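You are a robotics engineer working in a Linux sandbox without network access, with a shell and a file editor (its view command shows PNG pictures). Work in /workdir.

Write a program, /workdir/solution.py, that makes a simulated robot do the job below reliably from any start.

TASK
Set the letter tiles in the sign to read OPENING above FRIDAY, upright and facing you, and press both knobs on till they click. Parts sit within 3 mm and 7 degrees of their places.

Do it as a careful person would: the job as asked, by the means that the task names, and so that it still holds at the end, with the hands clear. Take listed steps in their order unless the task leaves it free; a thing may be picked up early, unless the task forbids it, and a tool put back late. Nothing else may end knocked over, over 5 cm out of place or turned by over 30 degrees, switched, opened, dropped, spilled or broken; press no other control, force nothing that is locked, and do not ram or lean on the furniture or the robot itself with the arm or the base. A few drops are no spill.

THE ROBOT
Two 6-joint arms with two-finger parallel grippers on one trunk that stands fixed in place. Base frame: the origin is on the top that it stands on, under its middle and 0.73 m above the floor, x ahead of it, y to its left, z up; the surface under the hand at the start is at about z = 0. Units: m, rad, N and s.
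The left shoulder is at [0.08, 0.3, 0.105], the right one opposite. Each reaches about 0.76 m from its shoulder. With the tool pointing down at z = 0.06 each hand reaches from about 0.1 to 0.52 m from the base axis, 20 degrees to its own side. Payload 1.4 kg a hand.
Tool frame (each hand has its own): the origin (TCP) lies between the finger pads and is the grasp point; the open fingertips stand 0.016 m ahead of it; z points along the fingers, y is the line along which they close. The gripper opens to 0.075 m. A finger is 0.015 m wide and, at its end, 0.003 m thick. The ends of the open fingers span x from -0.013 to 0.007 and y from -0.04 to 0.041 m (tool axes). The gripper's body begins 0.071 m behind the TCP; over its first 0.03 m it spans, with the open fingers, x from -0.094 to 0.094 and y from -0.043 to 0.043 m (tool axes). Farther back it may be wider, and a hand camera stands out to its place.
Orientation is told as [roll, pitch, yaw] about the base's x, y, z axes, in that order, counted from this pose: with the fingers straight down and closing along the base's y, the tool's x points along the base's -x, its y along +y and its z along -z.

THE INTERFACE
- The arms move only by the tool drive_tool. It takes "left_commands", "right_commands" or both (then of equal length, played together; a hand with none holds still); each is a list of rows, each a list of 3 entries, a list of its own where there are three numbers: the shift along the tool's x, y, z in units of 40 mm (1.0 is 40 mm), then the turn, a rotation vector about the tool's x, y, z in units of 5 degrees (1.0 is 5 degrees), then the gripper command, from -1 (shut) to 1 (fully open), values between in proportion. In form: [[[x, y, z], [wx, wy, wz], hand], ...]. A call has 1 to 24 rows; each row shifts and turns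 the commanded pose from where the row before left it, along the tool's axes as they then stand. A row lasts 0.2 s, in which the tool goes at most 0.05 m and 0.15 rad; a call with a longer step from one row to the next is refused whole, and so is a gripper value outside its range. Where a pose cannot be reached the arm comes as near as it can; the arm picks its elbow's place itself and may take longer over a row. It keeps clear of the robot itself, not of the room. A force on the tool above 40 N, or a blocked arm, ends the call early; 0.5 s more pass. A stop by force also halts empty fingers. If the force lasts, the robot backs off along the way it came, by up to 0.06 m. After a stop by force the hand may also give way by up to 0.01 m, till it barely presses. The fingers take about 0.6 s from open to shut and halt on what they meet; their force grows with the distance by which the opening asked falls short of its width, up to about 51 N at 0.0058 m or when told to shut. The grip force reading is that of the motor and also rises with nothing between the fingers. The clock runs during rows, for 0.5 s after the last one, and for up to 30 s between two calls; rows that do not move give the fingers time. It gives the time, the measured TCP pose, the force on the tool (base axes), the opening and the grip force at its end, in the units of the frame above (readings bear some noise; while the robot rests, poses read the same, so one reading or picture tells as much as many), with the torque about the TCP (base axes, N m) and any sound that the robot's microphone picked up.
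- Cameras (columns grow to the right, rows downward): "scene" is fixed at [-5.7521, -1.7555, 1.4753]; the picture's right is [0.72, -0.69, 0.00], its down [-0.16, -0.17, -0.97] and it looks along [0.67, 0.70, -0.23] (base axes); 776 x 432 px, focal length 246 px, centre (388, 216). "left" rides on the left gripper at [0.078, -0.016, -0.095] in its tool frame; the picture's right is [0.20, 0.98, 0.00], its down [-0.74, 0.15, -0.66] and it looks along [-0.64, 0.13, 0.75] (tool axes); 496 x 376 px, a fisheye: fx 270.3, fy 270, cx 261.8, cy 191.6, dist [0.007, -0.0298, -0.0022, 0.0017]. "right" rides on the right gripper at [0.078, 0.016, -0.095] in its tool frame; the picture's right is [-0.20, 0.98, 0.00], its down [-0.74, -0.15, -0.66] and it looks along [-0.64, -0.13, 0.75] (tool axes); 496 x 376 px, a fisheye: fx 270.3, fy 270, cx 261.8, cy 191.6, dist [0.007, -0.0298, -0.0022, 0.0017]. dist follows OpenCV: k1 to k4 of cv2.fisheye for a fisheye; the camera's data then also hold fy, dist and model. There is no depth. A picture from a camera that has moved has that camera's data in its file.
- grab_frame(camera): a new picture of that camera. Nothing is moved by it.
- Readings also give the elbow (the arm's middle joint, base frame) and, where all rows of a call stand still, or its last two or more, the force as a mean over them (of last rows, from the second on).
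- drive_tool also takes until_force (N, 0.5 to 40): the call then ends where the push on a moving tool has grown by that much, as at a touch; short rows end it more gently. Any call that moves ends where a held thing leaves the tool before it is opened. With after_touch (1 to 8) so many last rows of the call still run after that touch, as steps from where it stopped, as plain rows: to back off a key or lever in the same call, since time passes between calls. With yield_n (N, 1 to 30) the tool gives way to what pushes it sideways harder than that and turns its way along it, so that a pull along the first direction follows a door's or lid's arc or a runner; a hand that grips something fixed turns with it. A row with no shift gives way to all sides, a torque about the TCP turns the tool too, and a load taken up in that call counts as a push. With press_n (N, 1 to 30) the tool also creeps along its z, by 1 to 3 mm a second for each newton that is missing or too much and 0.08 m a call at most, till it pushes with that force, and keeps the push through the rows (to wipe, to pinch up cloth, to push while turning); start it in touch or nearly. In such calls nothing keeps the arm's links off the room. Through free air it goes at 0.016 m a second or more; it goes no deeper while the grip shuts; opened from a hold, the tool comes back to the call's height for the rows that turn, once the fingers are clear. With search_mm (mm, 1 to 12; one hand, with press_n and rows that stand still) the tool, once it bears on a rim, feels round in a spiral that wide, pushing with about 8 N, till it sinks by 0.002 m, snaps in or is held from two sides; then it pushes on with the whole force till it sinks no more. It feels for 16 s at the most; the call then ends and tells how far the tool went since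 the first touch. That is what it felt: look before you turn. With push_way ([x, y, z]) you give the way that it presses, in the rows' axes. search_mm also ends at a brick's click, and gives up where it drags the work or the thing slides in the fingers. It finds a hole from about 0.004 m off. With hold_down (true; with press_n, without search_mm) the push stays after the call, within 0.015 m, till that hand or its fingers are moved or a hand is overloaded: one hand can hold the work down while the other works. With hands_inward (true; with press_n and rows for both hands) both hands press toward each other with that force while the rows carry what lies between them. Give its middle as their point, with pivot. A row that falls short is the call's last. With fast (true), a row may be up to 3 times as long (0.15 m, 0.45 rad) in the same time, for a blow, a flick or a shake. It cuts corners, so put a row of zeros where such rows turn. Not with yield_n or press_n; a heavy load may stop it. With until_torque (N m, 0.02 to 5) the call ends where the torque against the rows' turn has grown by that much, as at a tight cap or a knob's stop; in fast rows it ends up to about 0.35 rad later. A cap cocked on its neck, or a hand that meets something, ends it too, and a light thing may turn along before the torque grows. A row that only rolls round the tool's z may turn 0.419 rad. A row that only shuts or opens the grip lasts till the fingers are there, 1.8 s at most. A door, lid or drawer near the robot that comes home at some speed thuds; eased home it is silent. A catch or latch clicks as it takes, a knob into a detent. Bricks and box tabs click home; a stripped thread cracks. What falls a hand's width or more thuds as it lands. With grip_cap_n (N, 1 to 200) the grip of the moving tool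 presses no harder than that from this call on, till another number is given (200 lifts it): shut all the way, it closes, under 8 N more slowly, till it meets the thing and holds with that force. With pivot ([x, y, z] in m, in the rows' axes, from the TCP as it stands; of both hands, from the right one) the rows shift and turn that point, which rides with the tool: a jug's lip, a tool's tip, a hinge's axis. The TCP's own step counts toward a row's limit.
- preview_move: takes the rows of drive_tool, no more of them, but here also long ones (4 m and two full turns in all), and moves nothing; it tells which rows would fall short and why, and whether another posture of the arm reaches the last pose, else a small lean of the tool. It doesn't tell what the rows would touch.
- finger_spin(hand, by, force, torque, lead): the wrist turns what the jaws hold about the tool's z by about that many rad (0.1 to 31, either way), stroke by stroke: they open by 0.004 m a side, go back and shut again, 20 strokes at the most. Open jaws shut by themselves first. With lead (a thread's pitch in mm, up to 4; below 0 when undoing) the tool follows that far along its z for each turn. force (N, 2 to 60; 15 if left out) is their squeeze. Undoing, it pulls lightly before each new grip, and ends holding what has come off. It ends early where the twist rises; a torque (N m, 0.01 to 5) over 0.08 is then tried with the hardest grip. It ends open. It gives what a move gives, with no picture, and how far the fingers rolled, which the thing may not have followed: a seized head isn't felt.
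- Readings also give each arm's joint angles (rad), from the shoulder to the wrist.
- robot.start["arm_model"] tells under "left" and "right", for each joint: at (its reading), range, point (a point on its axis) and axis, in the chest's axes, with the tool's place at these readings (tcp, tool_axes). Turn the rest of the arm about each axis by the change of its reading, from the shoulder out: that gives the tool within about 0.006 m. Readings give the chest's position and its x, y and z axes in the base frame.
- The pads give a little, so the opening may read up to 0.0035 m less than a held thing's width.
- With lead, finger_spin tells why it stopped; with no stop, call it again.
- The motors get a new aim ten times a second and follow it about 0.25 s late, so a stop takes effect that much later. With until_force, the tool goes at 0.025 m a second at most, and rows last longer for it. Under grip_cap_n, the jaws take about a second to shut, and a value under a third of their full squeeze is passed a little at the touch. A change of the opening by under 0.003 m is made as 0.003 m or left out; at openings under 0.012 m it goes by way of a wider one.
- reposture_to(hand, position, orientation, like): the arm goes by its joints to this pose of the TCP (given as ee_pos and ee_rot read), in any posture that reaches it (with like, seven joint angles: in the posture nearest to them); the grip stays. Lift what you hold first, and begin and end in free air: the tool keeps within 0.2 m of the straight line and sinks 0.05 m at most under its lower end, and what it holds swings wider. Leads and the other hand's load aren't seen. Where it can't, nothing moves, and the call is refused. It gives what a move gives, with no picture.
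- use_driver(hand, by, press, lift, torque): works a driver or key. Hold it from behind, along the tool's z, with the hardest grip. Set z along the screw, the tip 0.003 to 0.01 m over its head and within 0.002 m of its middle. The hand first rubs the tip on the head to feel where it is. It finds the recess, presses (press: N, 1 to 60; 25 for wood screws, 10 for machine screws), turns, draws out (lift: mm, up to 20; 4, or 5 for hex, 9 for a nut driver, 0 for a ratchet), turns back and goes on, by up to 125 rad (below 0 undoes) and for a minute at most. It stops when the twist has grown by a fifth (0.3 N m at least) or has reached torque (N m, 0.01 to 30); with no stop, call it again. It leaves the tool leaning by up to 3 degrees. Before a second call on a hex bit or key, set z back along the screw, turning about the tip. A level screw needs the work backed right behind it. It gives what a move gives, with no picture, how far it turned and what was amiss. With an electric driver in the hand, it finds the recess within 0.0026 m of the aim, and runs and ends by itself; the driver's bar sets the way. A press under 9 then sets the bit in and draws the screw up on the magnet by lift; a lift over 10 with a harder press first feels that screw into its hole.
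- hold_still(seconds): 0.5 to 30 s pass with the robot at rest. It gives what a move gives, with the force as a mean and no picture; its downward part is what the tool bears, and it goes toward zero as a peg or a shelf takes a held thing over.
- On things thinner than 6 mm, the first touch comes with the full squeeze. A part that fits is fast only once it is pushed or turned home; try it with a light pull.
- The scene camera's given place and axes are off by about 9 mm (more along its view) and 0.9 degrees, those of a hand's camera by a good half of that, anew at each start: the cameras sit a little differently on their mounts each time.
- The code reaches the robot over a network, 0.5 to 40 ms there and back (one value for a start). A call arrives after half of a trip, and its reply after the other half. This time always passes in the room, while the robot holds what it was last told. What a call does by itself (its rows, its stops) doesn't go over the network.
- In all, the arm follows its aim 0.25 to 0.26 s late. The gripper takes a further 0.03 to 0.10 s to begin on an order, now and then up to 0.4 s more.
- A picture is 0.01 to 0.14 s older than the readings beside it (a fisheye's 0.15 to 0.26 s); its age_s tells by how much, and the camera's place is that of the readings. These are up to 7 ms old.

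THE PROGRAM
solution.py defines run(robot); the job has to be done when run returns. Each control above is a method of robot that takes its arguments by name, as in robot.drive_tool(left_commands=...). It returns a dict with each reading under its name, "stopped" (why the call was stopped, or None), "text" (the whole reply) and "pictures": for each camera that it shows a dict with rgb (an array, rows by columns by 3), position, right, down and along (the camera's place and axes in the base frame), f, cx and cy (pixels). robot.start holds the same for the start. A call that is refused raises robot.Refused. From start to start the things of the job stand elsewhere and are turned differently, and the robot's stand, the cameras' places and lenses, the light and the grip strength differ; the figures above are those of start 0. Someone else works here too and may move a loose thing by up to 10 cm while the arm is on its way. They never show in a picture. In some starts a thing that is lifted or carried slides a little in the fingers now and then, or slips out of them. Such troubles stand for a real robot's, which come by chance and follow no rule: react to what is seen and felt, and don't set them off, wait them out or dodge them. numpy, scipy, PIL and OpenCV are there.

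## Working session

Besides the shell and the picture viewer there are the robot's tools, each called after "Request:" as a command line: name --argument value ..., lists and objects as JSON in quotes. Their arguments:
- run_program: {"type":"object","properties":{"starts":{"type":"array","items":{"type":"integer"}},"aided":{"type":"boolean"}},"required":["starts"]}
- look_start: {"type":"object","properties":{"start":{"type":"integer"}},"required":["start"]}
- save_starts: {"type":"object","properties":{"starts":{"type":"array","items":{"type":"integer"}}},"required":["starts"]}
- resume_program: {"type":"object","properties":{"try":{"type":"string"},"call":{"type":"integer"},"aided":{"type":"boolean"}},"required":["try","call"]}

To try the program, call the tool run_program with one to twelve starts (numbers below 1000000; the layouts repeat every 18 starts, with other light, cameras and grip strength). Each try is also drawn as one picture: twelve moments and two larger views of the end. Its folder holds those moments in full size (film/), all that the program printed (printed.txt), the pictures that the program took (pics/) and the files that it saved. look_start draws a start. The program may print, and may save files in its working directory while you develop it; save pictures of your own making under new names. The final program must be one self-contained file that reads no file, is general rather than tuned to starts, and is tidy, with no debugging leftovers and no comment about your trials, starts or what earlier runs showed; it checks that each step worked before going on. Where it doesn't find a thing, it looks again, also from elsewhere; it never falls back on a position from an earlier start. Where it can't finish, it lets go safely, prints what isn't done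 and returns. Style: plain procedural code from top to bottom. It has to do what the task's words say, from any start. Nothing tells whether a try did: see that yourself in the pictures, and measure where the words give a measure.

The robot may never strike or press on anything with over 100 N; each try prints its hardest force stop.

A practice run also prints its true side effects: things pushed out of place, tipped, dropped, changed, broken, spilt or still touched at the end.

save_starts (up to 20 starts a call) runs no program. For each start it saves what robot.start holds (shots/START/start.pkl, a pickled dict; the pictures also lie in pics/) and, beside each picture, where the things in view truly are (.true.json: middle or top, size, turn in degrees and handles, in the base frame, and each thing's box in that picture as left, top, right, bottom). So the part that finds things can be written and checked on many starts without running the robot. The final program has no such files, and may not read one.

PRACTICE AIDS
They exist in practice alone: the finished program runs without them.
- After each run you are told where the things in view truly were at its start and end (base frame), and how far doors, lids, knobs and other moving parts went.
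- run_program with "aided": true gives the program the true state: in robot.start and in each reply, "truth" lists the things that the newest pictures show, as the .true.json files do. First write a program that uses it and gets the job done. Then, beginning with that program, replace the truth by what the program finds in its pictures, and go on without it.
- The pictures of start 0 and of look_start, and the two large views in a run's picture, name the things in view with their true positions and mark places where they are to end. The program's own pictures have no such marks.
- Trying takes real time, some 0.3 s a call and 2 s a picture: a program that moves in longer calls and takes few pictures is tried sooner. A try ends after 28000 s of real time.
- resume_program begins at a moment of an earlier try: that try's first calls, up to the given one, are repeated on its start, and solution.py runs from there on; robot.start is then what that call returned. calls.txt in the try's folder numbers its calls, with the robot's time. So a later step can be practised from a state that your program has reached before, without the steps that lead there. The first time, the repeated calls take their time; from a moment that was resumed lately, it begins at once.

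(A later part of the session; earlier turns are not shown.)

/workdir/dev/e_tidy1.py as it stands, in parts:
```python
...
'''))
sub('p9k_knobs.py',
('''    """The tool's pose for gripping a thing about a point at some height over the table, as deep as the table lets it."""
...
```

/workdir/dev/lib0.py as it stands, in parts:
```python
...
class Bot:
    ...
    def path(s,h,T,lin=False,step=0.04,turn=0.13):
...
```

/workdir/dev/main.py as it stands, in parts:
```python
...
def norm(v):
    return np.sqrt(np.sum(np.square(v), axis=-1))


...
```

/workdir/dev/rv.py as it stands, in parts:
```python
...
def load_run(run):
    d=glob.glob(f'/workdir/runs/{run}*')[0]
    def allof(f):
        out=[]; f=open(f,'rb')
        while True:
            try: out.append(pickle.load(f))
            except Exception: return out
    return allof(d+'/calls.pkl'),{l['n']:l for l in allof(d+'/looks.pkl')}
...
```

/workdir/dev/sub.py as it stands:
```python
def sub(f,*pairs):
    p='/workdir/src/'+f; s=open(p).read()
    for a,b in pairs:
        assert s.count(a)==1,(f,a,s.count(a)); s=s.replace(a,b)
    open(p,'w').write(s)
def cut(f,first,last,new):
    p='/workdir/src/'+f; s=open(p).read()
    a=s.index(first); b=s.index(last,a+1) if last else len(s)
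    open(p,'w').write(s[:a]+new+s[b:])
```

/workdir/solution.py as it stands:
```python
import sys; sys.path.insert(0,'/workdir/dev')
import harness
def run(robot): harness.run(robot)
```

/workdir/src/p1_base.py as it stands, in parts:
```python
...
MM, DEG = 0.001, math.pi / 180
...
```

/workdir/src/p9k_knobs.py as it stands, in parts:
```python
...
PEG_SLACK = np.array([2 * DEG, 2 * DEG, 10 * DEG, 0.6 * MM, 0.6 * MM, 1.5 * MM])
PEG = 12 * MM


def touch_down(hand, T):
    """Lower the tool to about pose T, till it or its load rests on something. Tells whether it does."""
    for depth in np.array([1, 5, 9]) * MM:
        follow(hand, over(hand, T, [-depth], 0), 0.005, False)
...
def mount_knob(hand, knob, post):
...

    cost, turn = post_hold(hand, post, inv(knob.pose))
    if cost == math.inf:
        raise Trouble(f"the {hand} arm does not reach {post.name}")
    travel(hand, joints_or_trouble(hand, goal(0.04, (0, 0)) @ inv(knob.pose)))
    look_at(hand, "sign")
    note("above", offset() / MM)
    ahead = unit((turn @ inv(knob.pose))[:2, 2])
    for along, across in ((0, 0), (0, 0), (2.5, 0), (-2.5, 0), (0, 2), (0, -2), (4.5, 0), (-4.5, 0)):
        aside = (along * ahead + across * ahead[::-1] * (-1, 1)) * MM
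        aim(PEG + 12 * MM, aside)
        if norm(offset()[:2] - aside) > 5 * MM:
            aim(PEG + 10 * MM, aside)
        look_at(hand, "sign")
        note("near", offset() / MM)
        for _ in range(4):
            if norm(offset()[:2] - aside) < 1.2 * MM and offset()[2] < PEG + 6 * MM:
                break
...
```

View /tmp/v.png

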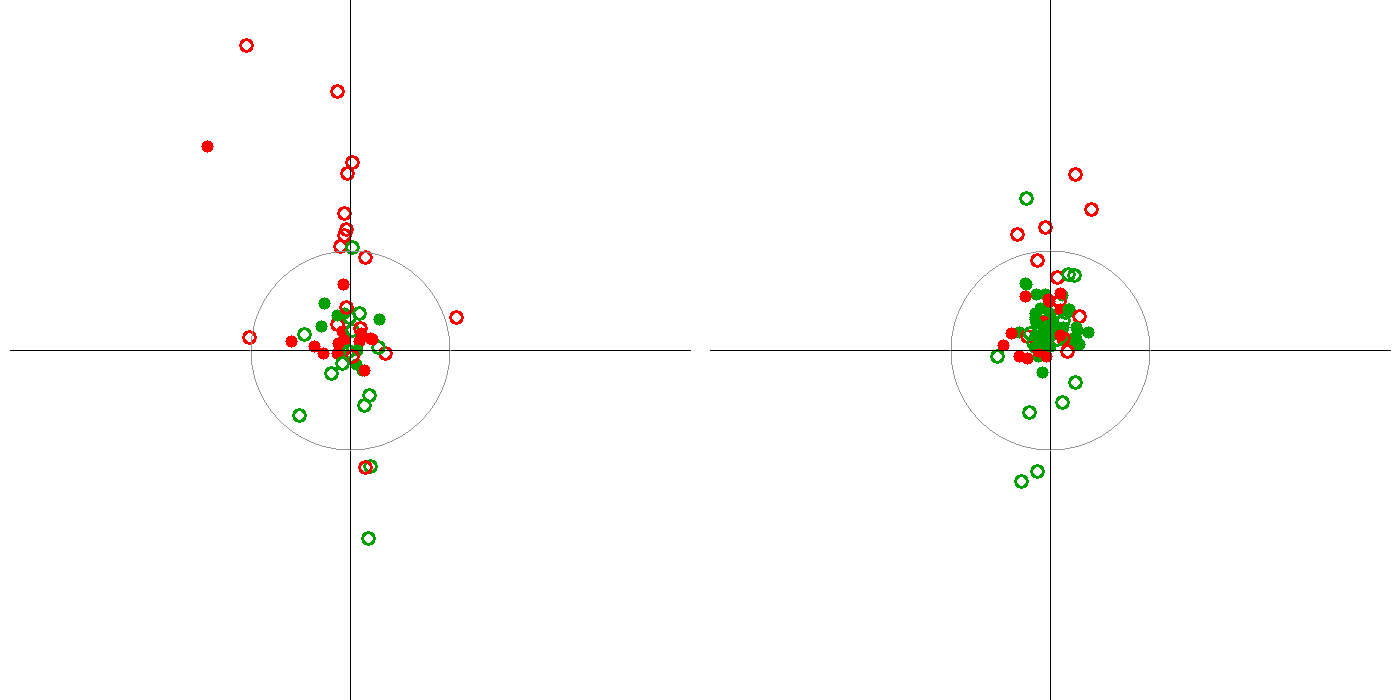

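```bash
cd /workdir/dev; cat > t68.py <<'EOF'
from rv import *
import os,re
for d in sorted(glob.glob('/workdir/runs/02[134]_start*')):
    calls,looks=load_run(os.path.basename(d))
    big=[]
    for n,c in enumerate(calls):
        r=c[2]
        if isinstance(r,dict) and 'left_wrist_force' in r:
            f=max(norm(r[h+'_wrist_force']) for h in SIDE)
            if f>14 and 'press_n' not in c[1]: big.append((n,round(f)))
    print(d[-3:],big)
calls,looks=load_run('024_start211')
for n in (50,52,54,83,84,85,86,87): 
    r=calls[n][2]; print(n,calls[n][0],r.get('right_wrist_force'),r.get('right_ee_pos'))
EOF
python3 t68.py;  awk '$1>=79 && $1<=92' ../runs/024_start211/log.txt | sed 's/  */ /g' | cut -c1-260
```

```text
148 []
150 []
152 [(370, 15)]
153 []
154 []
155 []
156 []
157 []
160 [(70, 15), (156, 19)]
162 []
164 []
165 []
166 [(338, 14)]
167 []
168 []
169 []
170 []
171 []
172 []
173 []
174 []
175 []
176 []
166 [(49, 14), (51, 15), (52, 16)]
171 [(401, 14), (527, 15)]
175 []
178 [(153, 17)]
184 []
189 []
193 []
207 [(518, 20), (520, 19), (536, 15)]
211 []
50 drive_tool [-0.8, 0.9, 1.0] [0.3092, -0.3001, 0.0622]
52 drive_tool [-4.9, -1.7, 9.0] [0.3082, -0.2962, 0.045]
54 drive_tool [-0.7, 0.5, 4.2] [0.3068, -0.2966, 0.0387]
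83 drive_tool [-4.3, 1.3, 8.7] [0.3077, -0.2967, 0.0387]
84 grab_frame None None
85 drive_tool [-4.7, 0.8, 7.8] [0.3081, -0.2979, 0.0385]
86 drive_tool [-0.4, 0.0, -3.1] [0.3052, -0.2945, 0.0968]
87 grab_frame None None
 79 look sign 0.88 right 0.83
 79 loose the second knob 11 0.78 0.15 0.72 85 0.15 [304.5 -299.9 25.4] [-0.36 -0.93 0.11]
 80 move [-0.13 -0.51 0.06 -0.06 -0.15 -0.27] [-0.5 0.4 0.9 -1.2 -0.8 -1.0] [-0.0 0.5 2.0 -2.5 -0.0 -0.0]
 81 look sign 0.86 right 0.81
 81 loose the second knob 11 0.84 0.18 0.82 66 0.06 [303.8 -299.6 25.4] [-0.35 -0.93 0.11]
 82 move [-0.10 0.06 -0.02 0.12 -0.05 0.26] [-0.6 0.8 0.8 -1.1 -0.9 -0.7] [-0.0 0.8 1.8 -2.6 -0.0 -0.0]
 83 move [0.12 0.24 0.59 -0.94 0.32 0.11] [-0.5 1.0 1.4 -2.1 -0.5 0.7] [-0.1 0.8 1.3 -2.0 -0.1 0.2]
 83 down 1.00 1.65 [-4.3 1.3 8.7]
 83 touched 2.76
 84 look sign 0.96 right 0.83
 84 loose the second knob 2 0.76 0.15 0.70 61 0.17 [303.3 -298.9 25.0] [-0.34 -0.93 0.11]
 84 pick knob [0.4 -0.0 0.9 -1.9 0.0 -0.9]
 85 gripped 36.80
 86 move [-0.62 0.50 -0.11 -0.21 -0.13 -0.83] [-0.0 -0.6 -1.4 0.1 0.5 -0.0] [0.0 -0.4 -3.5 3.9 0.0 0.0]
 87 held [0.56 -0.38 0.08] 0.86 64 0.17 0.17 [0.12 0.07]
 87 look sign 0.87 right 0.80
 88 move [-0.19 0.33 -0.20 0.37 -0.09 -0.22] [-0.6 1.0 0.2 -1.5 0.6 0.5] [-31.0 9.8 31.8 -62.9 9.6 2.6]
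 89 held [0.71 0.56 -0.43] 0.92 106 0.39 0.40 [0.19 0.09]
 89 look right 0.83
 90 move [-0.01 0.10 0.24 -0.41 -0.04 0.21] [-0.6 0.9 0.6 -2.1 0.6 -0.6] [-0.0 1.4 1.9 -3.3 -0.0 -0.0]
 91 move [0.11 -0.18 0.08 0.17 -0.05 0.07] [-0.5 0.8 0.6 -1.9 0.6 0.7] [-0.0 1.1 1.4 -2.6 -0.0 0.2]
 91 down 1.00 -1.34 [-0.10 -0.20 0.60]
 92 move [-0.35 0.21 0.25 0.14 -0.73 -0.24] [0.2 1.1 0.9 -1.8 0.1 0.4] [0.10 0.32 0.58 -0.83 -0.05 0.07]
 92 down 5.00 -1.93 [-0.7 0.0 3.3]
```

```bash
cd /workdir/dev; python3 - <<'EOF'
from sub import *
sub('p9k_knobs.py',
 ("    for along, across in ((0, 0), (0, 0), (2.5, 0), (-2.5, 0), (0, 2), (0, -2), (4.5, 0), (-4.5, 0)):\n","    for along, across in PEG_AIMS:\n"),
 ("PEG = 12 * MM\n","""PEG = 12 * MM

# Where a knob's mouth is aimed in turn, in millimetres from the peg: along the camera's view, which tells least about
# distance, and across it. The hand tends forward as it sinks.
PEG_AIMS = [(-1, 0), (-2.2, 0), (0, 0), (-3.5, 0), (1.5, 0), (-1, 1.5), (-1, -1.5), (3, 0), (-5, 0), (-1, 0)]
"""))
EOF
python3 final.py; cd ..; cat src/p1_base.py src/p5_find.py
```

```text
undefined set()
lines 2461 longest 120 over 120: 0
"""Set the letter tiles in the sign to read OPENING above FRIDAY and press both knobs on.

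The hand cameras find the sign, the holders, the tiles and the knobs by fitting their shapes to the
pictures. The same fits teach a filter how far each arm is from where it reads. Every pick and
every insertion is aimed by a fresh picture and checked by another.
"""
import itertools
import math
from types import SimpleNamespace as Record

import cv2
import numpy as np
from scipy.ndimage import correlate1d, gaussian_filter, gaussian_filter1d, maximum_filter
from scipy.optimize import linear_sum_assignment
from scipy.spatial import ConvexHull, cKDTree

MM, DEG = 0.001, math.pi / 180
WORDS = ("OPENING", "FRIDAY")
SIDE = {"left": 1.0, "right": -1.0}
OTHER = {"left": "right", "right": "left"}
UP = np.array([0.0, 0.0, 1.0])
W = Record()  # all that is known about the robot and the table; run() fills it


class Trouble(Exception):
    """A step did not work; the caller looks again and tries anew."""


# ---------------------------------------------------------------- rigid motions

def rx(a):
    c, s = math.cos(a), math.sin(a)
    return np.array([[1, 0, 0], [0, c, -s], [0, s, c]])


def ry(a):
    c, s = math.cos(a), math.sin(a)
    return np.array([[c, 0, s], [0, 1, 0], [-s, 0, c]])


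def rz(a):
    c, s = math.cos(a), math.sin(a)
    return np.array([[c, -s, 0], [s, c, 0], [0, 0, 1]])


def rot(vector):
    return cv2.Rodrigues(np.array(vector, float))[0]


def rotvec(R):
    axis = np.array([R[2, 1] - R[1, 2], R[0, 2] - R[2, 0], R[1, 0] - R[0, 1]]) / 2
    sine, cosine = norm(axis), (R[0, 0] + R[1, 1] + R[2, 2] - 1) / 2
    if cosine < -0.9:
        return cv2.Rodrigues(np.array(R))[0].ravel()
    return axis * (math.atan2(sine, cosine) / sine if sine > 1e-12 else 1)


def frame(R=np.eye(3), p=(0, 0, 0)):
    T = np.eye(4)
    T[:3, :3], T[:3, 3] = R, p
    return T


def shift(x, y, z):
    return frame(p=(x, y, z))


def inv(T):
    return frame(T[:3, :3].T, -T[:3, :3].T @ T[:3, 3])


def carry(T, points):
    return np.asarray(points) @ T[:3, :3].T + T[:3, 3]


def exp6(v):
    return frame(rot(v[:3]), v[3:6])


def log6(T):
    return np.concatenate([rotvec(T[:3, :3]), T[:3, 3]])


def norm(v):
    return np.sqrt(np.sum(np.square(v), axis=-1))


def unit(v):
    return v / (norm(v)[..., None] + 1e-12)


def spread(turn, move):
    """Covariance of a pose from its standard deviations in degrees and millimetres."""
    return np.diag(np.r_[np.ones(3) * turn * DEG, np.ones(3) * move * MM] ** 2)


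# ---------------------------------------------------------------- the arm

DOWN = np.diag([-1.0, 1.0, -1.0])
UPPER, FORE, WRIST, HAND, ASIDE = 0.264, math.hypot(0.245, 0.06), 0.0741, 0.1661, 0.044
ELBOW_ZERO = math.pi / 2 + math.atan2(0.06, 0.245)
LOWEST = np.array([-2.583, -1.535, 0.035, -1.535, 0.035, -2.059])
HIGHEST = np.array([3.019, 2.059, 3.054, 1.535, 3.106, 2.059])
HOME = np.array([-30, -10, 90, 82, 90, 0]) * DEG  # raised and swung outward


def foot(hand):
    return np.array([0.06, SIDE[hand] * 0.3, 0.0])


def chain(hand, q):
    """The places of shoulder, elbow and both wrist joints, and the tool's pose."""
    side = SIDE[hand]
    R = rz(-side * q[0])
    rise = ELBOW_ZERO - q[1] - q[2]
    shoulder = foot(hand) + R @ (0.02, 0, 0.105)
    elbow = shoulder + R @ (UPPER * math.sin(q[1]), 0, UPPER * math.cos(q[1]))
    bend = elbow + R @ (FORE * math.cos(rise), 0, FORE * math.sin(rise))
    R = R @ ry(q[1] + q[2] + q[3] - math.pi)
    wrist = bend - WRIST * R[:, 2]
    R = R @ rx(side * (q[4] - math.pi / 2)) @ rz(side * q[5]) @ DOWN
    return (shoulder, elbow, bend, wrist), frame(R, wrist + HAND * R[:, 2] + ASIDE * R[:, 0])


def forward(hand, q):
    return chain(hand, q)[1]


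def inverse(hand, T):
    """Joint angles for a tool pose; None where the arm is too short."""
    side = SIDE[hand]
    wrist = T[:3, 3] - HAND * T[:3, 2] - ASIDE * T[:3, 0] - foot(hand)
    swing = math.atan2(wrist[1], wrist[0])
    R = rz(-swing) @ T[:3, :3] @ DOWN
    pitch = math.atan2(R[0, 2], R[2, 2])
    lean = math.asin(min(1, max(-1, -R[1, 2])))
    out = math.hypot(wrist[0], wrist[1]) - 0.02 + WRIST * math.sin(pitch)
    up = wrist[2] - 0.105 + WRIST * math.cos(pitch)
    span, slope = math.hypot(out, up), math.atan2(up, out)
    if not 0.03 < span < UPPER + FORE - 1e-4:
        return None
    q2 = math.pi / 2 - slope - math.acos((UPPER ** 2 + span ** 2 - FORE ** 2) / (2 * UPPER * span))
    q3 = ELBOW_ZERO - q2 - slope + math.acos((FORE ** 2 + span ** 2 - UPPER ** 2) / (2 * FORE * span))
    return np.array([-side * swing, q2, q3, pitch + math.pi - q2 - q3, side * lean + math.pi / 2,
                     side * math.atan2(R[1, 0], R[1, 1])])


def wrist_bend(q):
    """A wrist may stop short of its stated range, and the sooner the farther the arm is stretched out."""
    return q[3] + 0.2 * q[1] - 0.1 * q[2]


def spare(hand, q):
    """How far the joints are from their limits, and from folding the hand onto the shoulder."""
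    if q is None:
        return -1.0
    return min((q - LOWEST).min(), (HIGHEST - q).min(), q[2] - 14 * DEG, q[1] + 55 * DEG,
               W.wrist_stop[hand] - wrist_bend(q))


def tool_pose(p, heading=0.0, pitch=0.0):
    return frame(rz(heading) @ ry(-pitch) @ DOWN, p)


# ---------------------------------------------------------------- finding things

CELL = 10 * MM
GRID_X, GRID_Y = np.arange(-0.05, 0.85, CELL), np.arange(-0.95, 0.95, CELL)
LEVELS = np.array([0, 12, 30, 50, 70, 95, 130, 170, 210, 250]) * MM
GRID = np.stack(np.meshgrid(LEVELS, GRID_X, GRID_Y, indexing="ij"), -1)[..., [1, 2, 0]]
PIXELS = np.stack(np.meshgrid(np.arange(0.0, SIZE[0]), np.arange(0.0, SIZE[1])), -1)
RAYS = rays_of(PIXELS)
ALIKE = np.eye(8, dtype=np.float32)
ALIKE[[BASE, BASE, CREAM, BROWN], [INK, BROWN, INK, INK]] = 0.6


def calibrate_mount(hand, pics):
    """Find where the camera truly sits on the gripper, from the fingers' outline. Tells whether that fits well."""
    side = SIDE[hand]
    axes = np.array([[-side * 0.2025, 0.739, -0.643], [-0.9792, -side * 0.153, side * 0.133], [0, 0.656, 0.754]])
    given = frame(rot(rotvec(axes)), (0.078, -side * 0.016, -0.095))
    lever = np.stack([log6(given @ exp6(1e-5 * axis) @ inv(given)) / 1e-5 for axis in np.eye(6)], 1)
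    M, cov = inv(given), lever @ spread(0.5, np.array([4, 4, 10])) @ lever.T
    for wide in (True, False):
        group = [pic for pic in pics if pic.hand == hand and (pic.opening > 0.05) == wide]
        steady = Record(chance=np.zeros_like(group[0].chance),
                        root=np.uint8(np.mean([pic.root for pic in group], 0, np.float32)))
        steady.chance[..., DARK] = np.sort([pic.chance[..., DARK] for pic in group], 0)[len(group) // 4]
        steady.chance[..., TABLE] = 255 - steady.chance[..., DARK]
        gripper, change = hand_shape(np.mean([pic.opening for pic in group])), np.zeros(6)
        for reach in (24, 16, 8) if wide else (5,):
            seen = fit(steady, gripper[:4], M, cov, [(gripper[4:], M @ exp6(change))], reach, change)
            change = seen.change
        M, cov = seen.M, np.linalg.inv(np.linalg.inv(cov) + seen.info)
    W.mount[hand] = inv(M)
    note("mount", hand, seen.good)
    return seen.good > 0.8


def mask_of(things, grow):
    """The pixels that these things cover, grown by some pixels."""
    covered = cast(RAYS[1::3, 1::3].reshape(-1, 3), things)[2].reshape(RAYS[1::3, 1::3].shape[:2]) >= 0
    covered = cv2.resize(covered.astype(np.uint8), SIZE, interpolation=cv2.INTER_NEAREST)
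    return cv2.dilate(covered, cv2.getStructuringElement(cv2.MORPH_ELLIPSE, (2 * grow + 1,) * 2)) > 0


def vote_volume(pics):
    """For each material and each cell over the table: how well the pictures agree that it is there."""
    total, views = np.zeros(GRID.shape[:3] + (8,), np.float32), np.zeros(GRID.shape[:3], np.float32)
    for pic in pics:
        points = carry(inv(camera_pose(pic)), GRID).reshape(-1, len(GRID_Y), 3)
        pixels = project(points)
        free = 255 * np.uint8(~mask_of(scenery(pic)[:1], 5) & in_view(PIXELS))
        nearness = np.minimum(1, (0.4 / norm(points)) ** 3)
        weight = (sample(free, pixels) * in_view(pixels) * nearness).reshape(views.shape)
        total += sample(cv2.blur(pic.chance, (5, 5)), pixels).reshape(total.shape) * weight[..., None]
        views += weight
    share = total @ ALIKE.T / (views[..., None] + 1e-6)
    return np.moveaxis((share - 0.4) * (views / (views + 0.1))[..., None], -1, 0)


def likely_places(volume, solids, count):
    """The x, y and yaw at which a thing best explains the volume."""
    ends = np.concatenate([part.points for part in solids])
    eye = np.array([-0.25, 0, 0.35])
    shadow = eye[:2] + (ends[:, :2] - eye[:2]) * (eye[2] / (eye[2] - np.minimum(ends[:, 2:], 0.15)))
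    low, high = shadow.min(0) - 0.04, shadow.max(0) + (0, 0.04)
    ground = np.array([(x, y, 0) for x in np.linspace(low[0], high[0], 24) for y in np.linspace(low[1], high[1], 28)])
    rays = unit(ground - eye)
    depth, material, index = cast(rays, [(solids, shift(*-eye))])
    points = eye + rays * np.minimum(depth, -eye[2] / rays[:, 2])[:, None]
    around = (points[:, 0] < 0) & (np.abs(points[:, 1]) < ends[:, 1].max() + 0.04)
    points, material = points[(index == 0) | around], material[(index == 0) | around]
    weights = 1 / np.sqrt(np.bincount(material)[material])
    levels = np.abs(points[:, 2:] - LEVELS).argmin(1)
    padded, yaws = np.pad(volume, ((0, 0), (0, 0), (45, 45), (45, 45))), np.arange(-50, 51, 5) * DEG
    score = np.zeros((len(yaws), len(GRID_X), len(GRID_Y)), np.float32)
    for k, yaw in enumerate(yaws):
        cells = np.round(points @ rz(yaw).T / CELL).astype(int) + 45
        for (i, j, _), level, kind, weight in zip(cells, levels, material, weights / weights.sum()):
            score[k] += weight * padded[kind, level, i:i + len(GRID_X), j:j + len(GRID_Y)]
    peaks = np.argwhere((score == maximum_filter(score, (7, 7, 7))) & (score > 0.02))
    peaks = sorted(peaks, key=lambda at: -score[tuple(at)])[:count]
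    return [np.array([GRID_X[i], GRID_Y[j], yaws[k]]) for k, i, j in peaks]


def with_tiles(name):
    """A fixture's shape; a holder's with all its slots filled."""
    slots = sum(HOLDER_ROWS.get(name, []), [])
    return FIXTURES[name] + [solid(part.points / MM + slot, part.material) for slot in slots for part in TILE]


def showing(pics, name):
    """The pictures that show a fixture, the fullest view first."""
    def fullness(pic):
        points = carry(inv(camera_pose(pic)) @ fixture_pose(name), corners)
        return in_view(project(points)).mean() ** 2 / norm(points).mean()

    corners = np.concatenate([part.points for part in FIXTURES[name][:2]])
    return sorted((pic for pic in pics if fullness(pic) > 0.3), key=fullness, reverse=True)


def find_fixture(name, pics, volume):
    """Try the likeliest places of a fixture on the pictures, and keep the one that fits them best."""
    solids = with_tiles(name)
    before, best = (W.state.copy(), W.cov.copy()), (0, None, None)
    for place in likely_places(volume, solids, 4):
        W.state, W.cov = before[0].copy(), before[1].copy()
        if any(norm(place[:2] - fixture_pose(other)[:2, 3]) < 0.1 for other in W.found - {name}):
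            continue
        place_fixture(name, place, 0.015)
        fits = []
        for pic in showing(pics, name)[:4]:
            age_rest(pic)
            fits.append(sight_fixture(pic, name, solids, 0.3))
        merit = sum(seen.good * seen.agrees for seen in fits if seen) / max(2, len(fits))
        best = max(best, (merit, W.state, W.cov), key=lambda trial: trial[0])
        if merit > 0.7:
            break
    note("merit", name, best[0])
    if best[0] > 0.25:
        W.state, W.cov = best[1:]
    else:
        W.state, W.cov = before
        W.found.discard(name)
```

```bash
cd /workdir; cp dev/final_out.py solution.py; python3 -c "import ast;ast.parse(open('solution.py').read())"; grep -nE "open\(|pickle|truth|harness|note\(|start [0-9]|layout" solution.py; md5sum solution.py; wc solution.py
```

```text
efe5b10f272849c41da12561081c5179  solution.py
  2461  15633 114774 solution.py
```

Request:
run_program --starts '[216,217,218,219,220,221,222,223,224,225,226,227]'

```text
start 216: the program ran to its end; ended at 706 s after 431 calls; force stops 0; side effects: none; picture: runs/025_start216/film.png
truly, at the start (base frame, m): letter d tile middle [0.288, 0.147, 0.073], turned -115.0 degrees; letter n tile middle [0.265, 0.099, 0.073], turned -115.0 degrees; letter a tile middle [0.241, 0.05, 0.073], turned -115.0 degrees; letter i tile middle [0.218, 0.001, 0.073], turned -115.0 degrees; letter r tile middle [0.224, 0.177, 0.045], turned -115.0 degrees; letter g tile middle [0.201, 0.129, 0.045], turned -115.0 degrees; letter o tile middle [0.178, 0.08, 0.045], turned -115.0 degrees; letter y tile middle [0.438, -0.493, 0.073], turned -117.0 degrees; letter p tile middle [0.413, -0.541, 0.073], turned -117.0 degrees; letter i tile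 middle [0.364, -0.638, 0.073], turned -117.0 degrees; letter e tile middle [0.351, -0.509, 0.045], turned -117.0 degrees; letter f tile middle [0.326, -0.558, 0.045], turned -117.0 degrees; letter n tile middle [0.302, -0.606, 0.045], turned -117.0 degrees; sign knob middle [0.464, 0.139, 0.012], turned -102.0 degrees; sign knob middle [0.225, -0.204, 0.012], turned -161.0 degrees; tile holder middle [0.221, 0.089, 0.026], turned -115.0 degrees
truly, at the end (base frame, m): letter d tile middle [0.28, -0.224, 0.045], turned -90.0 degrees; letter n tile middle [0.34, -0.2, 0.089], turned -90.0 degrees; letter a tile middle [0.28, -0.276, 0.045], turned -90.0 degrees; letter i tile middle [0.28, -0.175, 0.045], turned -90.0 degrees; letter r tile middle [0.28, -0.126, 0.045], turned -90.0 degrees; letter g tile middle [0.34, -0.349, 0.089], turned -90.0 degrees; letter o tile middle [0.34, -0.051, 0.089], turned -90.0 degrees; letter y tile middle [0.28, -0.325, 0.045], turned -90.0 degrees; letter p tile middle [0.34, -0.101, 0.089], turned -90.0 degrees; letter i tile middle [0.34, -0.251, 0.089], turned -90.0 degrees; letter e tile middle [0.34, -0.151, 0.089], turned -90.0 degrees; letter f tile middle [0.28, -0.075, 0.045], turned -90.0 degrees; letter n tile middle [0.34, -0.3, 0.089], turned -90.0 degrees; sign knob middle [0.34, -0.392, 0.123], turned 53.0 degrees; sign knob middle [0.34, -0.008, 0.123], turned 140.0 degrees; letter s tile middle [0.39, -0.59, 0.073], turned -117.0 degrees
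the first knob: to a better place with the right hand
tile O: from left 2.3 to sign 1.1 with the right hand
tile P: from right 1.2 to sign 1.2 with the right hand
tile N: from right 2.3 to sign 1.6 with the right hand
tile Y: from right 1.1 to sign 2.6 with the right hand
tile F: from right 2.2 to sign 2.1 with the right hand
tile I: from right 1.4 to sign 1.5 with the right hand
tile E: from right 2.1 to sign 1.3 with the right hand
tile N: from left 1.2 to sign 1.4 with the right hand
tile I: from left 1.4 to sign 2.3 with the right hand
tile D: from left 1.1 to sign 2.4 with the right hand
tile R: from left 2.1 to sign 2.2 with the left hand
tile A: from left 1.3 to sign 2.5 with the right hand
tile G: from left 2.2 to sign 1.7 with the right hand
the first knob: to the left post with the right hand
the second knob: to a better place with the left hand
the second knob: to the right post with the right hand
The sign is set and both knobs have clicked.

start 217: the program ran to its end; ended at 917 s after 575 calls; force stops 0; side effects: none; picture: runs/025_start217/film.png
truly, at the start (base frame, m): letter n tile middle [0.434, 0.341, 0.073], turned -124.0 degrees; letter a tile middle [0.409, 0.294, 0.073], turned -124.0 degrees; letter i tile middle [0.379, 0.249, 0.073], turned -124.0 degrees; letter r tile middle [0.411, 0.422, 0.045], turned -124.0 degrees; letter g tile middle [0.381, 0.377, 0.045], turned -124.0 degrees; letter o tile middle [0.351, 0.333, 0.045], turned -124.0 degrees; letter y tile middle [0.509, -0.243, 0.073], turned -117.0 degrees; letter p tile middle [0.485, -0.291, 0.073], turned -117.0 degrees; letter i tile middle [0.437, -0.388, 0.073], turned -117.0 degrees; letter e tile middle [0.423, -0.26, 0.045], turned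 -117.0 degrees; letter f tile middle [0.398, -0.308, 0.045], turned -117.0 degrees; letter n tile middle [0.374, -0.357, 0.045], turned -117.0 degrees; sign knob middle [0.427, 0.009, 0.012], turned -77.0 degrees; sign knob middle [0.237, -0.364, 0.012], turned -68.0 degrees; letter s tile middle [0.461, -0.34, 0.073], turned -117.0 degrees; tile holder middle [0.395, 0.336, 0.026], turned -124.0 degrees
truly, at the end (base frame, m): letter d tile middle [0.28, -0.026, 0.045], turned -90.0 degrees; letter n tile middle [0.34, 0.001, 0.089], turned -90.0 degrees; letter a tile middle [0.28, -0.075, 0.045], turned -90.0 degrees; letter i tile middle [0.28, 0.025, 0.045], turned -90.0 degrees; letter r tile middle [0.28, 0.075, 0.045], turned -90.0 degrees; letter g tile middle [0.34, -0.15, 0.089], turned -90.0 degrees; letter o tile middle [0.34, 0.151, 0.089], turned -90.0 degrees; letter y tile middle [0.28, -0.125, 0.045], turned -90.0 degrees; letter p tile middle [0.34, 0.1, 0.089], turned -90.0 degrees; letter i tile middle [0.34, -0.051, 0.089], turned -90.0 degrees; letter e tile middle [0.34, 0.049, 0.089], turned -90.0 degrees; letter f tile middle [0.28, 0.124, 0.045], turned -90.0 degrees; letter n tile middle [0.34, -0.101, 0.089], turned -90.0 degrees; sign knob middle [0.34, 0.192, 0.123], turned 31.0 degrees; sign knob middle [0.34, -0.192, 0.123], turned 144.0 degrees; letter s tile middle [0.463, -0.34, 0.073], turned -118.0 degrees
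tile I: from left 1.4 to sign 2.3 with the left hand
tile G: from left 2.2 to sign 1.1 with the left hand
tile G: from sign 1.1 to sign 1.7 with the left hand
tile O: from left 2.3 to sign 1.1 with the left hand
tile P: from right 1.2 to sign 1.2 with the right hand
tile A: from left 1.3 to left 1.4 with the left hand
tile A: from left 1.4 to sign 2.5 with the left hand
tile F: from right 2.2 to sign 2.1 with the right hand
tile N: from left 1.2 to left 1.4 with the left hand
tile N: from left 1.4 to sign 1.4 with the left hand
tile E: from right 2.1 to sign 1.3 with the right hand
tile D: from left 1.1 to left 1.4 with the left hand
tile D: from left 1.4 to sign 2.4 with the left hand
tile I: from right 1.4 to sign 1.5 with the right hand
tile R: from left 2.1 to left 1.4 with the left hand
tile N: from right 2.3 to sign 1.6 with the right hand
tile R: from left 1.4 to sign 2.2 with the left hand
tile Y: from right 1.1 to sign 2.6 with the right hand
the first knob: to the right post with the right hand
the right arm was stopped: right hand out of reach, approached as far as the arm can: row 2 (row 2: the arm would meet the robot's body; short by 0.006 m and 0.017 rad); trying anew
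the first knob: to a better place with the right hand
the first knob: to the right post with the right hand
the second knob: to a better place with the left hand
the second knob slipped out of the left hand; trying anew
the second knob: to a better place with the left hand
the second knob: to the left post with the left hand
The sign is set and both knobs have clicked.

start 218: the program ran to its end; ended at 869 s after 541 calls; force stops 0; side effects: none; picture: runs/025_start218/film.png
truly, at the start (base frame, m): letter d tile middle [0.3, 0.33, 0.073], turned -94.0 degrees; letter n tile middle [0.296, 0.275, 0.073], turned -95.0 degrees; letter a tile middle [0.292, 0.221, 0.073], turned -95.0 degrees; letter i tile middle [0.287, 0.168, 0.073], turned -95.0 degrees; letter r tile middle [0.23, 0.335, 0.045], turned -95.0 degrees; letter g tile middle [0.226, 0.281, 0.045], turned -95.0 degrees; letter o tile middle [0.222, 0.227, 0.045], turned -95.0 degrees; letter y tile middle [0.28, -0.401, 0.073], turned -80.0 degrees; letter p tile middle [0.289, -0.454, 0.073], turned -80.0 degrees; letter i tile middle [0.307, -0.56, 0.073], turned -80.0 degrees; letter e tile middle [0.22, -0.466, 0.045], turned -80.0 degrees; letter f tile middle [0.229, -0.519, 0.045], turned -80.0 degrees; letter n tile middle [0.238, -0.572, 0.045], turned -80.0 degrees; sign knob middle [0.334, 0.43, 0.012], turned -45.0 degrees; letter s tile middle [0.298, -0.507, 0.073], turned -80.0 degrees; tile holder middle [0.259, -0.487, 0.026], turned -80.0 degrees
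truly, at the end (base frame, m): letter d tile middle [0.28, -0.125, 0.045], turned -90.0 degrees; letter n tile middle [0.34, -0.1, 0.089], turned -90.0 degrees; letter a tile middle [0.28, -0.175, 0.045], turned -90.0 degrees; letter i tile middle [0.34, -0.151, 0.089], turned -90.0 degrees; letter r tile middle [0.28, -0.025, 0.045], turned -90.0 degrees; letter g tile middle [0.34, -0.249, 0.089], turned -90.0 degrees; letter o tile middle [0.34, 0.05, 0.089], turned -90.0 degrees; letter y tile middle [0.28, -0.225, 0.045], turned -90.0 degrees; letter p tile middle [0.34, -0.001, 0.089], turned -90.0 degrees; letter i tile middle [0.28, -0.075, 0.045], turned -90.0 degrees; letter e tile middle [0.34, -0.051, 0.089], turned -90.0 degrees; letter f tile middle [0.28, 0.024, 0.045], turned -90.0 degrees; letter n tile middle [0.34, -0.2, 0.089], turned -90.0 degrees; sign knob middle [0.34, 0.092, 0.123], turned 34.0 degrees; sign knob middle [0.34, -0.292, 0.123], turned 143.0 degrees; letter s tile middle [0.301, -0.507, 0.073], turned -82.0 degrees
tile P: from right 1.2 to sign 2.6 with the right hand
tile P: from sign 2.6 to sign 1.2 with the right hand
tile F: from right 2.2 to sign 2.6 with the right hand
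tile F: from sign 2.6 to sign 2.1 with the right hand
tile N: from right 2.3 to sign 1.6 with the right hand
tile E: from right 2.1 to sign 2.6 with the right hand
tile E: from sign 2.6 to sign 1.3 with the right hand
tile Y: from right 1.1 to sign 2.6 with the right hand
tile I: from right 1.4 to sign 1.5 with the right hand
the right arm does not reach slot sign 1.5; trying anew
tile I: from left 1.4 to sign 1.5 with the left hand
tile A: from left 1.3 to sign 2.5 with the left hand
tile N: from left 1.2 to sign 1.4 with the left hand
tile I: from right 1.1 to sign 2.3 with the right hand
tile D: from left 1.1 to sign 2.4 with the left hand
tile G: from left 2.2 to sign 2.2 with the left hand
tile G: from sign 2.2 to sign 1.7 with the right hand
tile R: from left 2.1 to sign 2.2 with the left hand
tile O: from left 2.3 to sign 1.1 with the left hand
the first knob: to a better place with the left hand
the first knob: to the left post with the left hand
the second knob: to a better place with the right hand
the second knob: to the right post with the right hand
The sign is set and both knobs have clicked.

start 219: the program ran to its end; ended at 834 s after 502 calls; force stops 0; side effects: none; picture: runs/025_start219/film.png
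truly, at the start (base frame, m): letter d tile middle [0.291, 0.331, 0.073], turned -98.0 degrees; letter n tile middle [0.283, 0.277, 0.073], turned -98.0 degrees; letter a tile middle [0.275, 0.224, 0.073], turned -98.0 degrees; letter i tile middle [0.267, 0.17, 0.073], turned -98.0 degrees; letter r tile middle [0.222, 0.341, 0.045], turned -98.0 degrees; letter g tile middle [0.214, 0.288, 0.045], turned -98.0 degrees; letter y tile middle [0.373, -0.424, 0.073], turned -117.0 degrees; letter p tile middle [0.349, -0.472, 0.073], turned -117.0 degrees; letter i tile middle [0.301, -0.569, 0.073], turned -117.0 degrees; letter e tile middle [0.286, -0.441, 0.045], turned -117.0 degrees; letter f tile middle [0.262, -0.489, 0.045], turned -117.0 degrees; letter n tile middle [0.238, -0.538, 0.045], turned -117.0 degrees; sign knob middle [0.44, 0.229, 0.012], turned -144.0 degrees; letter s tile middle [0.325, -0.521, 0.073], turned -117.0 degrees; tile holder middle [0.305, -0.481, 0.026], turned -117.0 degrees; tile holder middle [0.245, 0.256, 0.026], turned -98.0 degrees
truly, at the end (base frame, m): letter d tile middle [0.28, -0.126, 0.045], turned -90.0 degrees; letter n tile middle [0.34, -0.101, 0.089], turned -90.0 degrees; letter a tile middle [0.28, -0.175, 0.045], turned -89.0 degrees; letter i tile middle [0.28, -0.075, 0.045], turned -90.0 degrees; letter r tile middle [0.28, -0.025, 0.045], turned -90.0 degrees; letter g tile middle [0.34, -0.25, 0.089], turned -90.0 degrees; letter o tile middle [0.34, 0.049, 0.089], turned -90.0 degrees; letter y tile middle [0.28, -0.226, 0.045], turned -90.0 degrees; letter p tile middle [0.34, -0.001, 0.089], turned -90.0 degrees; letter i tile middle [0.34, -0.15, 0.089], turned -90.0 degrees; letter e tile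 middle [0.34, -0.051, 0.089], turned -90.0 degrees; letter f tile middle [0.28, 0.026, 0.045], turned -90.0 degrees; letter n tile middle [0.34, -0.201, 0.089], turned -90.0 degrees; sign knob middle [0.34, 0.092, 0.123], turned 43.0 degrees; sign knob middle [0.34, -0.292, 0.123], turned 50.0 degrees; letter s tile middle [0.326, -0.521, 0.073], turned -117.0 degrees
tile N: from right 2.3 to sign 1.6 with the right hand
tile P: from right 1.2 to sign 1.2 with the right hand
tile F: from right 2.2 to sign 2.1 with the right hand
tile E: from right 2.1 to sign 1.3 with the right hand
tile A: from left 1.3 to sign 2.5 with the left hand
tile N: from left 1.2 to sign 1.4 with the left hand
tile D: from left 1.1 to sign 2.4 with the left hand
tile I: from right 1.4 to sign 1.5 with the right hand
tile I: from left 1.4 to sign 2.3 with the left hand
tile G: from left 2.2 to sign 2.2 with the left hand
tile G: from sign 2.2 to sign 1.7 with the right hand
tile R: from left 2.1 to sign 2.2 with the left hand
tile O: from left 2.3 to sign 1.1 with the left hand
tile Y: from right 1.1 to sign 2.6 with the right hand
the first knob: to a better place with the left hand
the first knob: to the left post with the left hand
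the second knob: to a better place with the right hand
the second knob: to the right post with the right hand
the right arm was stopped: right hand out of reach, approached as far as the arm can: row 1 (row 1: the arm would meet the robot's body; short by 0.016 m and 0.035 rad); trying anew
the second knob: to a better place with the right hand
the right arm was stopped: right hand out of reach, approached as far as the arm can: row 1 (row 1: the arm would meet the robot's body; short by 0.005 m and 0.035 rad); trying anew
the second knob: to a better place with the right hand
the second knob: to the right post with the right hand
The sign is set and both knobs have clicked.

start 220: the program ran to its end; ended at 736 s after 462 calls; force stops 0; side effects: none; picture: runs/025_start220/film.png
truly, at the start (base frame, m): letter d tile middle [0.349, 0.382, 0.073], turned -54.0 degrees; letter n tile middle [0.38, 0.338, 0.073], turned -54.0 degrees; letter a tile middle [0.412, 0.294, 0.073], turned -54.0 degrees; letter i tile middle [0.439, 0.248, 0.073], turned -54.0 degrees; letter r tile middle [0.292, 0.341, 0.045], turned -54.0 degrees; letter g tile middle [0.324, 0.297, 0.045], turned -54.0 degrees; letter o tile middle [0.355, 0.253, 0.045], turned -54.0 degrees; letter y tile middle [0.436, -0.403, 0.073], turned -85.0 degrees; letter p tile middle [0.44, -0.457, 0.073], turned -85.0 degrees; letter i tile middle [0.449, -0.564, 0.073], turned -85.0 degrees; letter e tile middle [0.37, -0.463, 0.045], turned -85.0 degrees; letter f tile middle [0.375, -0.516, 0.045], turned -85.0 degrees; letter n tile middle [0.379, -0.57, 0.045], turned -85.0 degrees; sign knob middle [0.212, 0.0, 0.012], turned -75.0 degrees; sign knob middle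 [0.298, -0.262, 0.024], turned -33.0 degrees; tile holder middle [0.368, 0.295, 0.026], turned -54.0 degrees
truly, at the end (base frame, m): letter d tile middle [0.28, -0.126, 0.045], turned -90.0 degrees; letter n tile middle [0.34, -0.1, 0.089], turned -90.0 degrees; letter a tile middle [0.28, -0.175, 0.045], turned -90.0 degrees; letter i tile middle [0.28, -0.076, 0.045], turned -90.0 degrees; letter r tile middle [0.28, -0.024, 0.045], turned -90.0 degrees; letter g tile middle [0.34, -0.249, 0.089], turned -90.0 degrees; letter o tile middle [0.34, 0.05, 0.089], turned -90.0 degrees; letter y tile middle [0.28, -0.224, 0.045], turned -90.0 degrees; letter p tile middle [0.34, 0.0, 0.089], turned -90.0 degrees; letter i tile middle [0.34, -0.15, 0.089], turned -90.0 degrees; letter e tile middle [0.34, -0.051, 0.089], turned -90.0 degrees; letter f tile middle [0.28, 0.024, 0.045], turned -90.0 degrees; letter n tile middle [0.34, -0.2, 0.089], turned -90.0 degrees; sign knob middle [0.34, 0.092, 0.123], turned 38.0 degrees; sign knob middle [0.34, -0.292, 0.123], turned 44.0 degrees; letter s tile middle [0.445, -0.511, 0.073], turned -86.0 degrees
the second knob: to a better place with the right hand
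tile P: from right 1.2 to sign 1.2 with the right hand
tile F: from right 2.2 to sign 2.6 with the right hand
tile F: from sign 2.6 to sign 2.1 with the right hand
tile N: from right 2.3 to sign 1.6 with the right hand
tile E: from right 2.1 to sign 2.6 with the right hand
tile E: from sign 2.6 to sign 1.3 with the right hand
tile I: from right 1.4 to sign 1.5 with the right hand
tile Y: from right 1.1 to sign 2.6 with the right hand
tile A: from left 1.3 to sign 2.5 with the left hand
tile N: from left 1.2 to sign 1.4 with the left hand
tile D: from left 1.1 to sign 2.4 with the left hand
tile I: from left 1.4 to sign 2.3 with the left hand
tile G: from left 2.2 to sign 2.2 with the left hand
tile G: from sign 2.2 to sign 1.7 with the right hand
tile R: from left 2.1 to sign 2.2 with the left hand
tile O: from left 2.3 to sign 1.1 with the left hand
the first knob: to the left post with the left hand
the second knob: to the right post with the right hand
The sign is set and both knobs have clicked.

start 221: the program ran to its end; ended at 870 s after 542 calls; force stops 0; side effects: none; picture: runs/025_start221/film.png
truly, at the start (base frame, m): letter d tile middle [0.274, 0.311, 0.073], turned -105.0 degrees; letter n tile middle [0.26, 0.259, 0.073], turned -105.0 degrees; letter a tile middle [0.246, 0.207, 0.073], turned -105.0 degrees; letter i tile middle [0.232, 0.155, 0.073], turned -105.0 degrees; letter r tile middle [0.207, 0.329, 0.045], turned -105.0 degrees; letter g tile middle [0.193, 0.277, 0.045], turned -105.0 degrees; letter o tile middle [0.178, 0.225, 0.045], turned -105.0 degrees; letter y tile middle [0.324, -0.368, 0.073], turned -76.0 degrees; letter p tile middle [0.338, -0.419, 0.073], turned -76.0 degrees; letter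 i tile middle [0.364, -0.525, 0.073], turned -76.0 degrees; letter e tile middle [0.27, -0.437, 0.045], turned -76.0 degrees; letter f tile middle [0.283, -0.49, 0.045], turned -76.0 degrees; letter n tile middle [0.296, -0.542, 0.045], turned -76.0 degrees; sign knob middle [0.223, -0.024, 0.012], turned -122.0 degrees; sign knob middle [0.375, -0.611, 0.012], turned -100.0 degrees; tile holder middle [0.219, 0.242, 0.026], turned -105.0 degrees
truly, at the end (base frame, m): letter d tile middle [0.28, -0.126, 0.045], turned -90.0 degrees; letter n tile middle [0.34, -0.101, 0.089], turned -90.0 degrees; letter a tile middle [0.28, -0.176, 0.045], turned -90.0 degrees; letter i tile middle [0.28, -0.076, 0.045], turned -90.0 degrees; letter r tile middle [0.28, -0.026, 0.045], turned -90.0 degrees; letter g tile middle [0.34, -0.25, 0.089], turned -90.0 degrees; letter o tile middle [0.34, 0.049, 0.089], turned -90.0 degrees; letter y tile middle [0.28, -0.225, 0.045], turned -90.0 degrees; letter p tile middle [0.34, -0.001, 0.089], turned -90.0 degrees; letter i tile middle [0.34, -0.151, 0.089], turned -91.0 degrees; letter e tile middle [0.34, -0.051, 0.089], turned -90.0 degrees; letter f tile middle [0.28, 0.025, 0.045], turned -90.0 degrees; letter n tile middle [0.34, -0.199, 0.089], turned -90.0 degrees; sign knob middle [0.34, 0.092, 0.123], turned 148.0 degrees; sign knob middle [0.34, -0.292, 0.123], turned 47.0 degrees; letter s tile middle [0.352, -0.473, 0.073], turned -77.0 degrees
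the first knob: to a better place with the right hand
tile P: from right 1.2 to sign 2.6 with the right hand
tile P: from sign 2.6 to sign 1.2 with the right hand
tile F: from right 2.2 to sign 2.6 with the right hand
tile F: from sign 2.6 to sign 2.1 with the right hand
tile N: from right 2.3 to sign 1.6 with the right hand
tile E: from right 2.1 to sign 2.6 with the right hand
tile E: from sign 2.6 to sign 1.3 with the right hand
tile I: from right 1.4 to sign 1.5 with the right hand
tile Y: from right 1.1 to sign 2.6 with the right hand
tile A: from left 1.3 to sign 2.5 with the left hand
tile N: from left 1.2 to sign 1.4 with the left hand
tile D: from left 1.1 to sign 2.4 with the left hand
tile I: from left 1.4 to sign 2.3 with the left hand
tile G: from left 2.2 to sign 2.2 with the left hand
tile G: from sign 2.2 to sign 1.7 with the right hand
tile R: from left 2.1 to sign 2.2 with the left hand
tile O: from left 2.3 to sign 1.1 with the left hand
the first knob: to the left post with the right hand
the second knob: to a better place with the right hand
the second knob: to the right post with the right hand
The sign is set and both knobs have clicked.

start 222: the program ran to its end; ended at 896 s after 565 calls; force stops 0; side effects: none; picture: runs/025_start222/film.png
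truly, at the start (base frame, m): letter d tile middle [0.291, 0.66, 0.073], turned -94.0 degrees; letter n tile middle [0.287, 0.606, 0.073], turned -94.0 degrees; letter a tile middle [0.283, 0.552, 0.073], turned -94.0 degrees; letter i tile middle [0.279, 0.498, 0.073], turned -94.0 degrees; letter r tile middle [0.221, 0.665, 0.045], turned -94.0 degrees; letter g tile middle [0.217, 0.611, 0.045], turned -94.0 degrees; letter o tile middle [0.213, 0.557, 0.045], turned -94.0 degrees; letter y tile middle [0.481, -0.127, 0.073], turned -125.0 degrees; letter p tile middle [0.45, -0.171, 0.073], turned -125.0 degrees; letter i tile middle [0.387, -0.259, 0.073], turned -125.0 degrees; letter e tile middle [0.392, -0.131, 0.045], turned -125.0 degrees; letter f tile middle [0.361, -0.175, 0.045], turned -125.0 degrees; letter n tile middle [0.33, -0.219, 0.045], turned -125.0 degrees; sign knob middle [0.414, 0.401, 0.012], turned 21.0 degrees; sign knob middle [0.417, 0.173, 0.012], turned 41.0 degrees; letter s tile middle [0.418, -0.215, 0.073], turned -125.0 degrees
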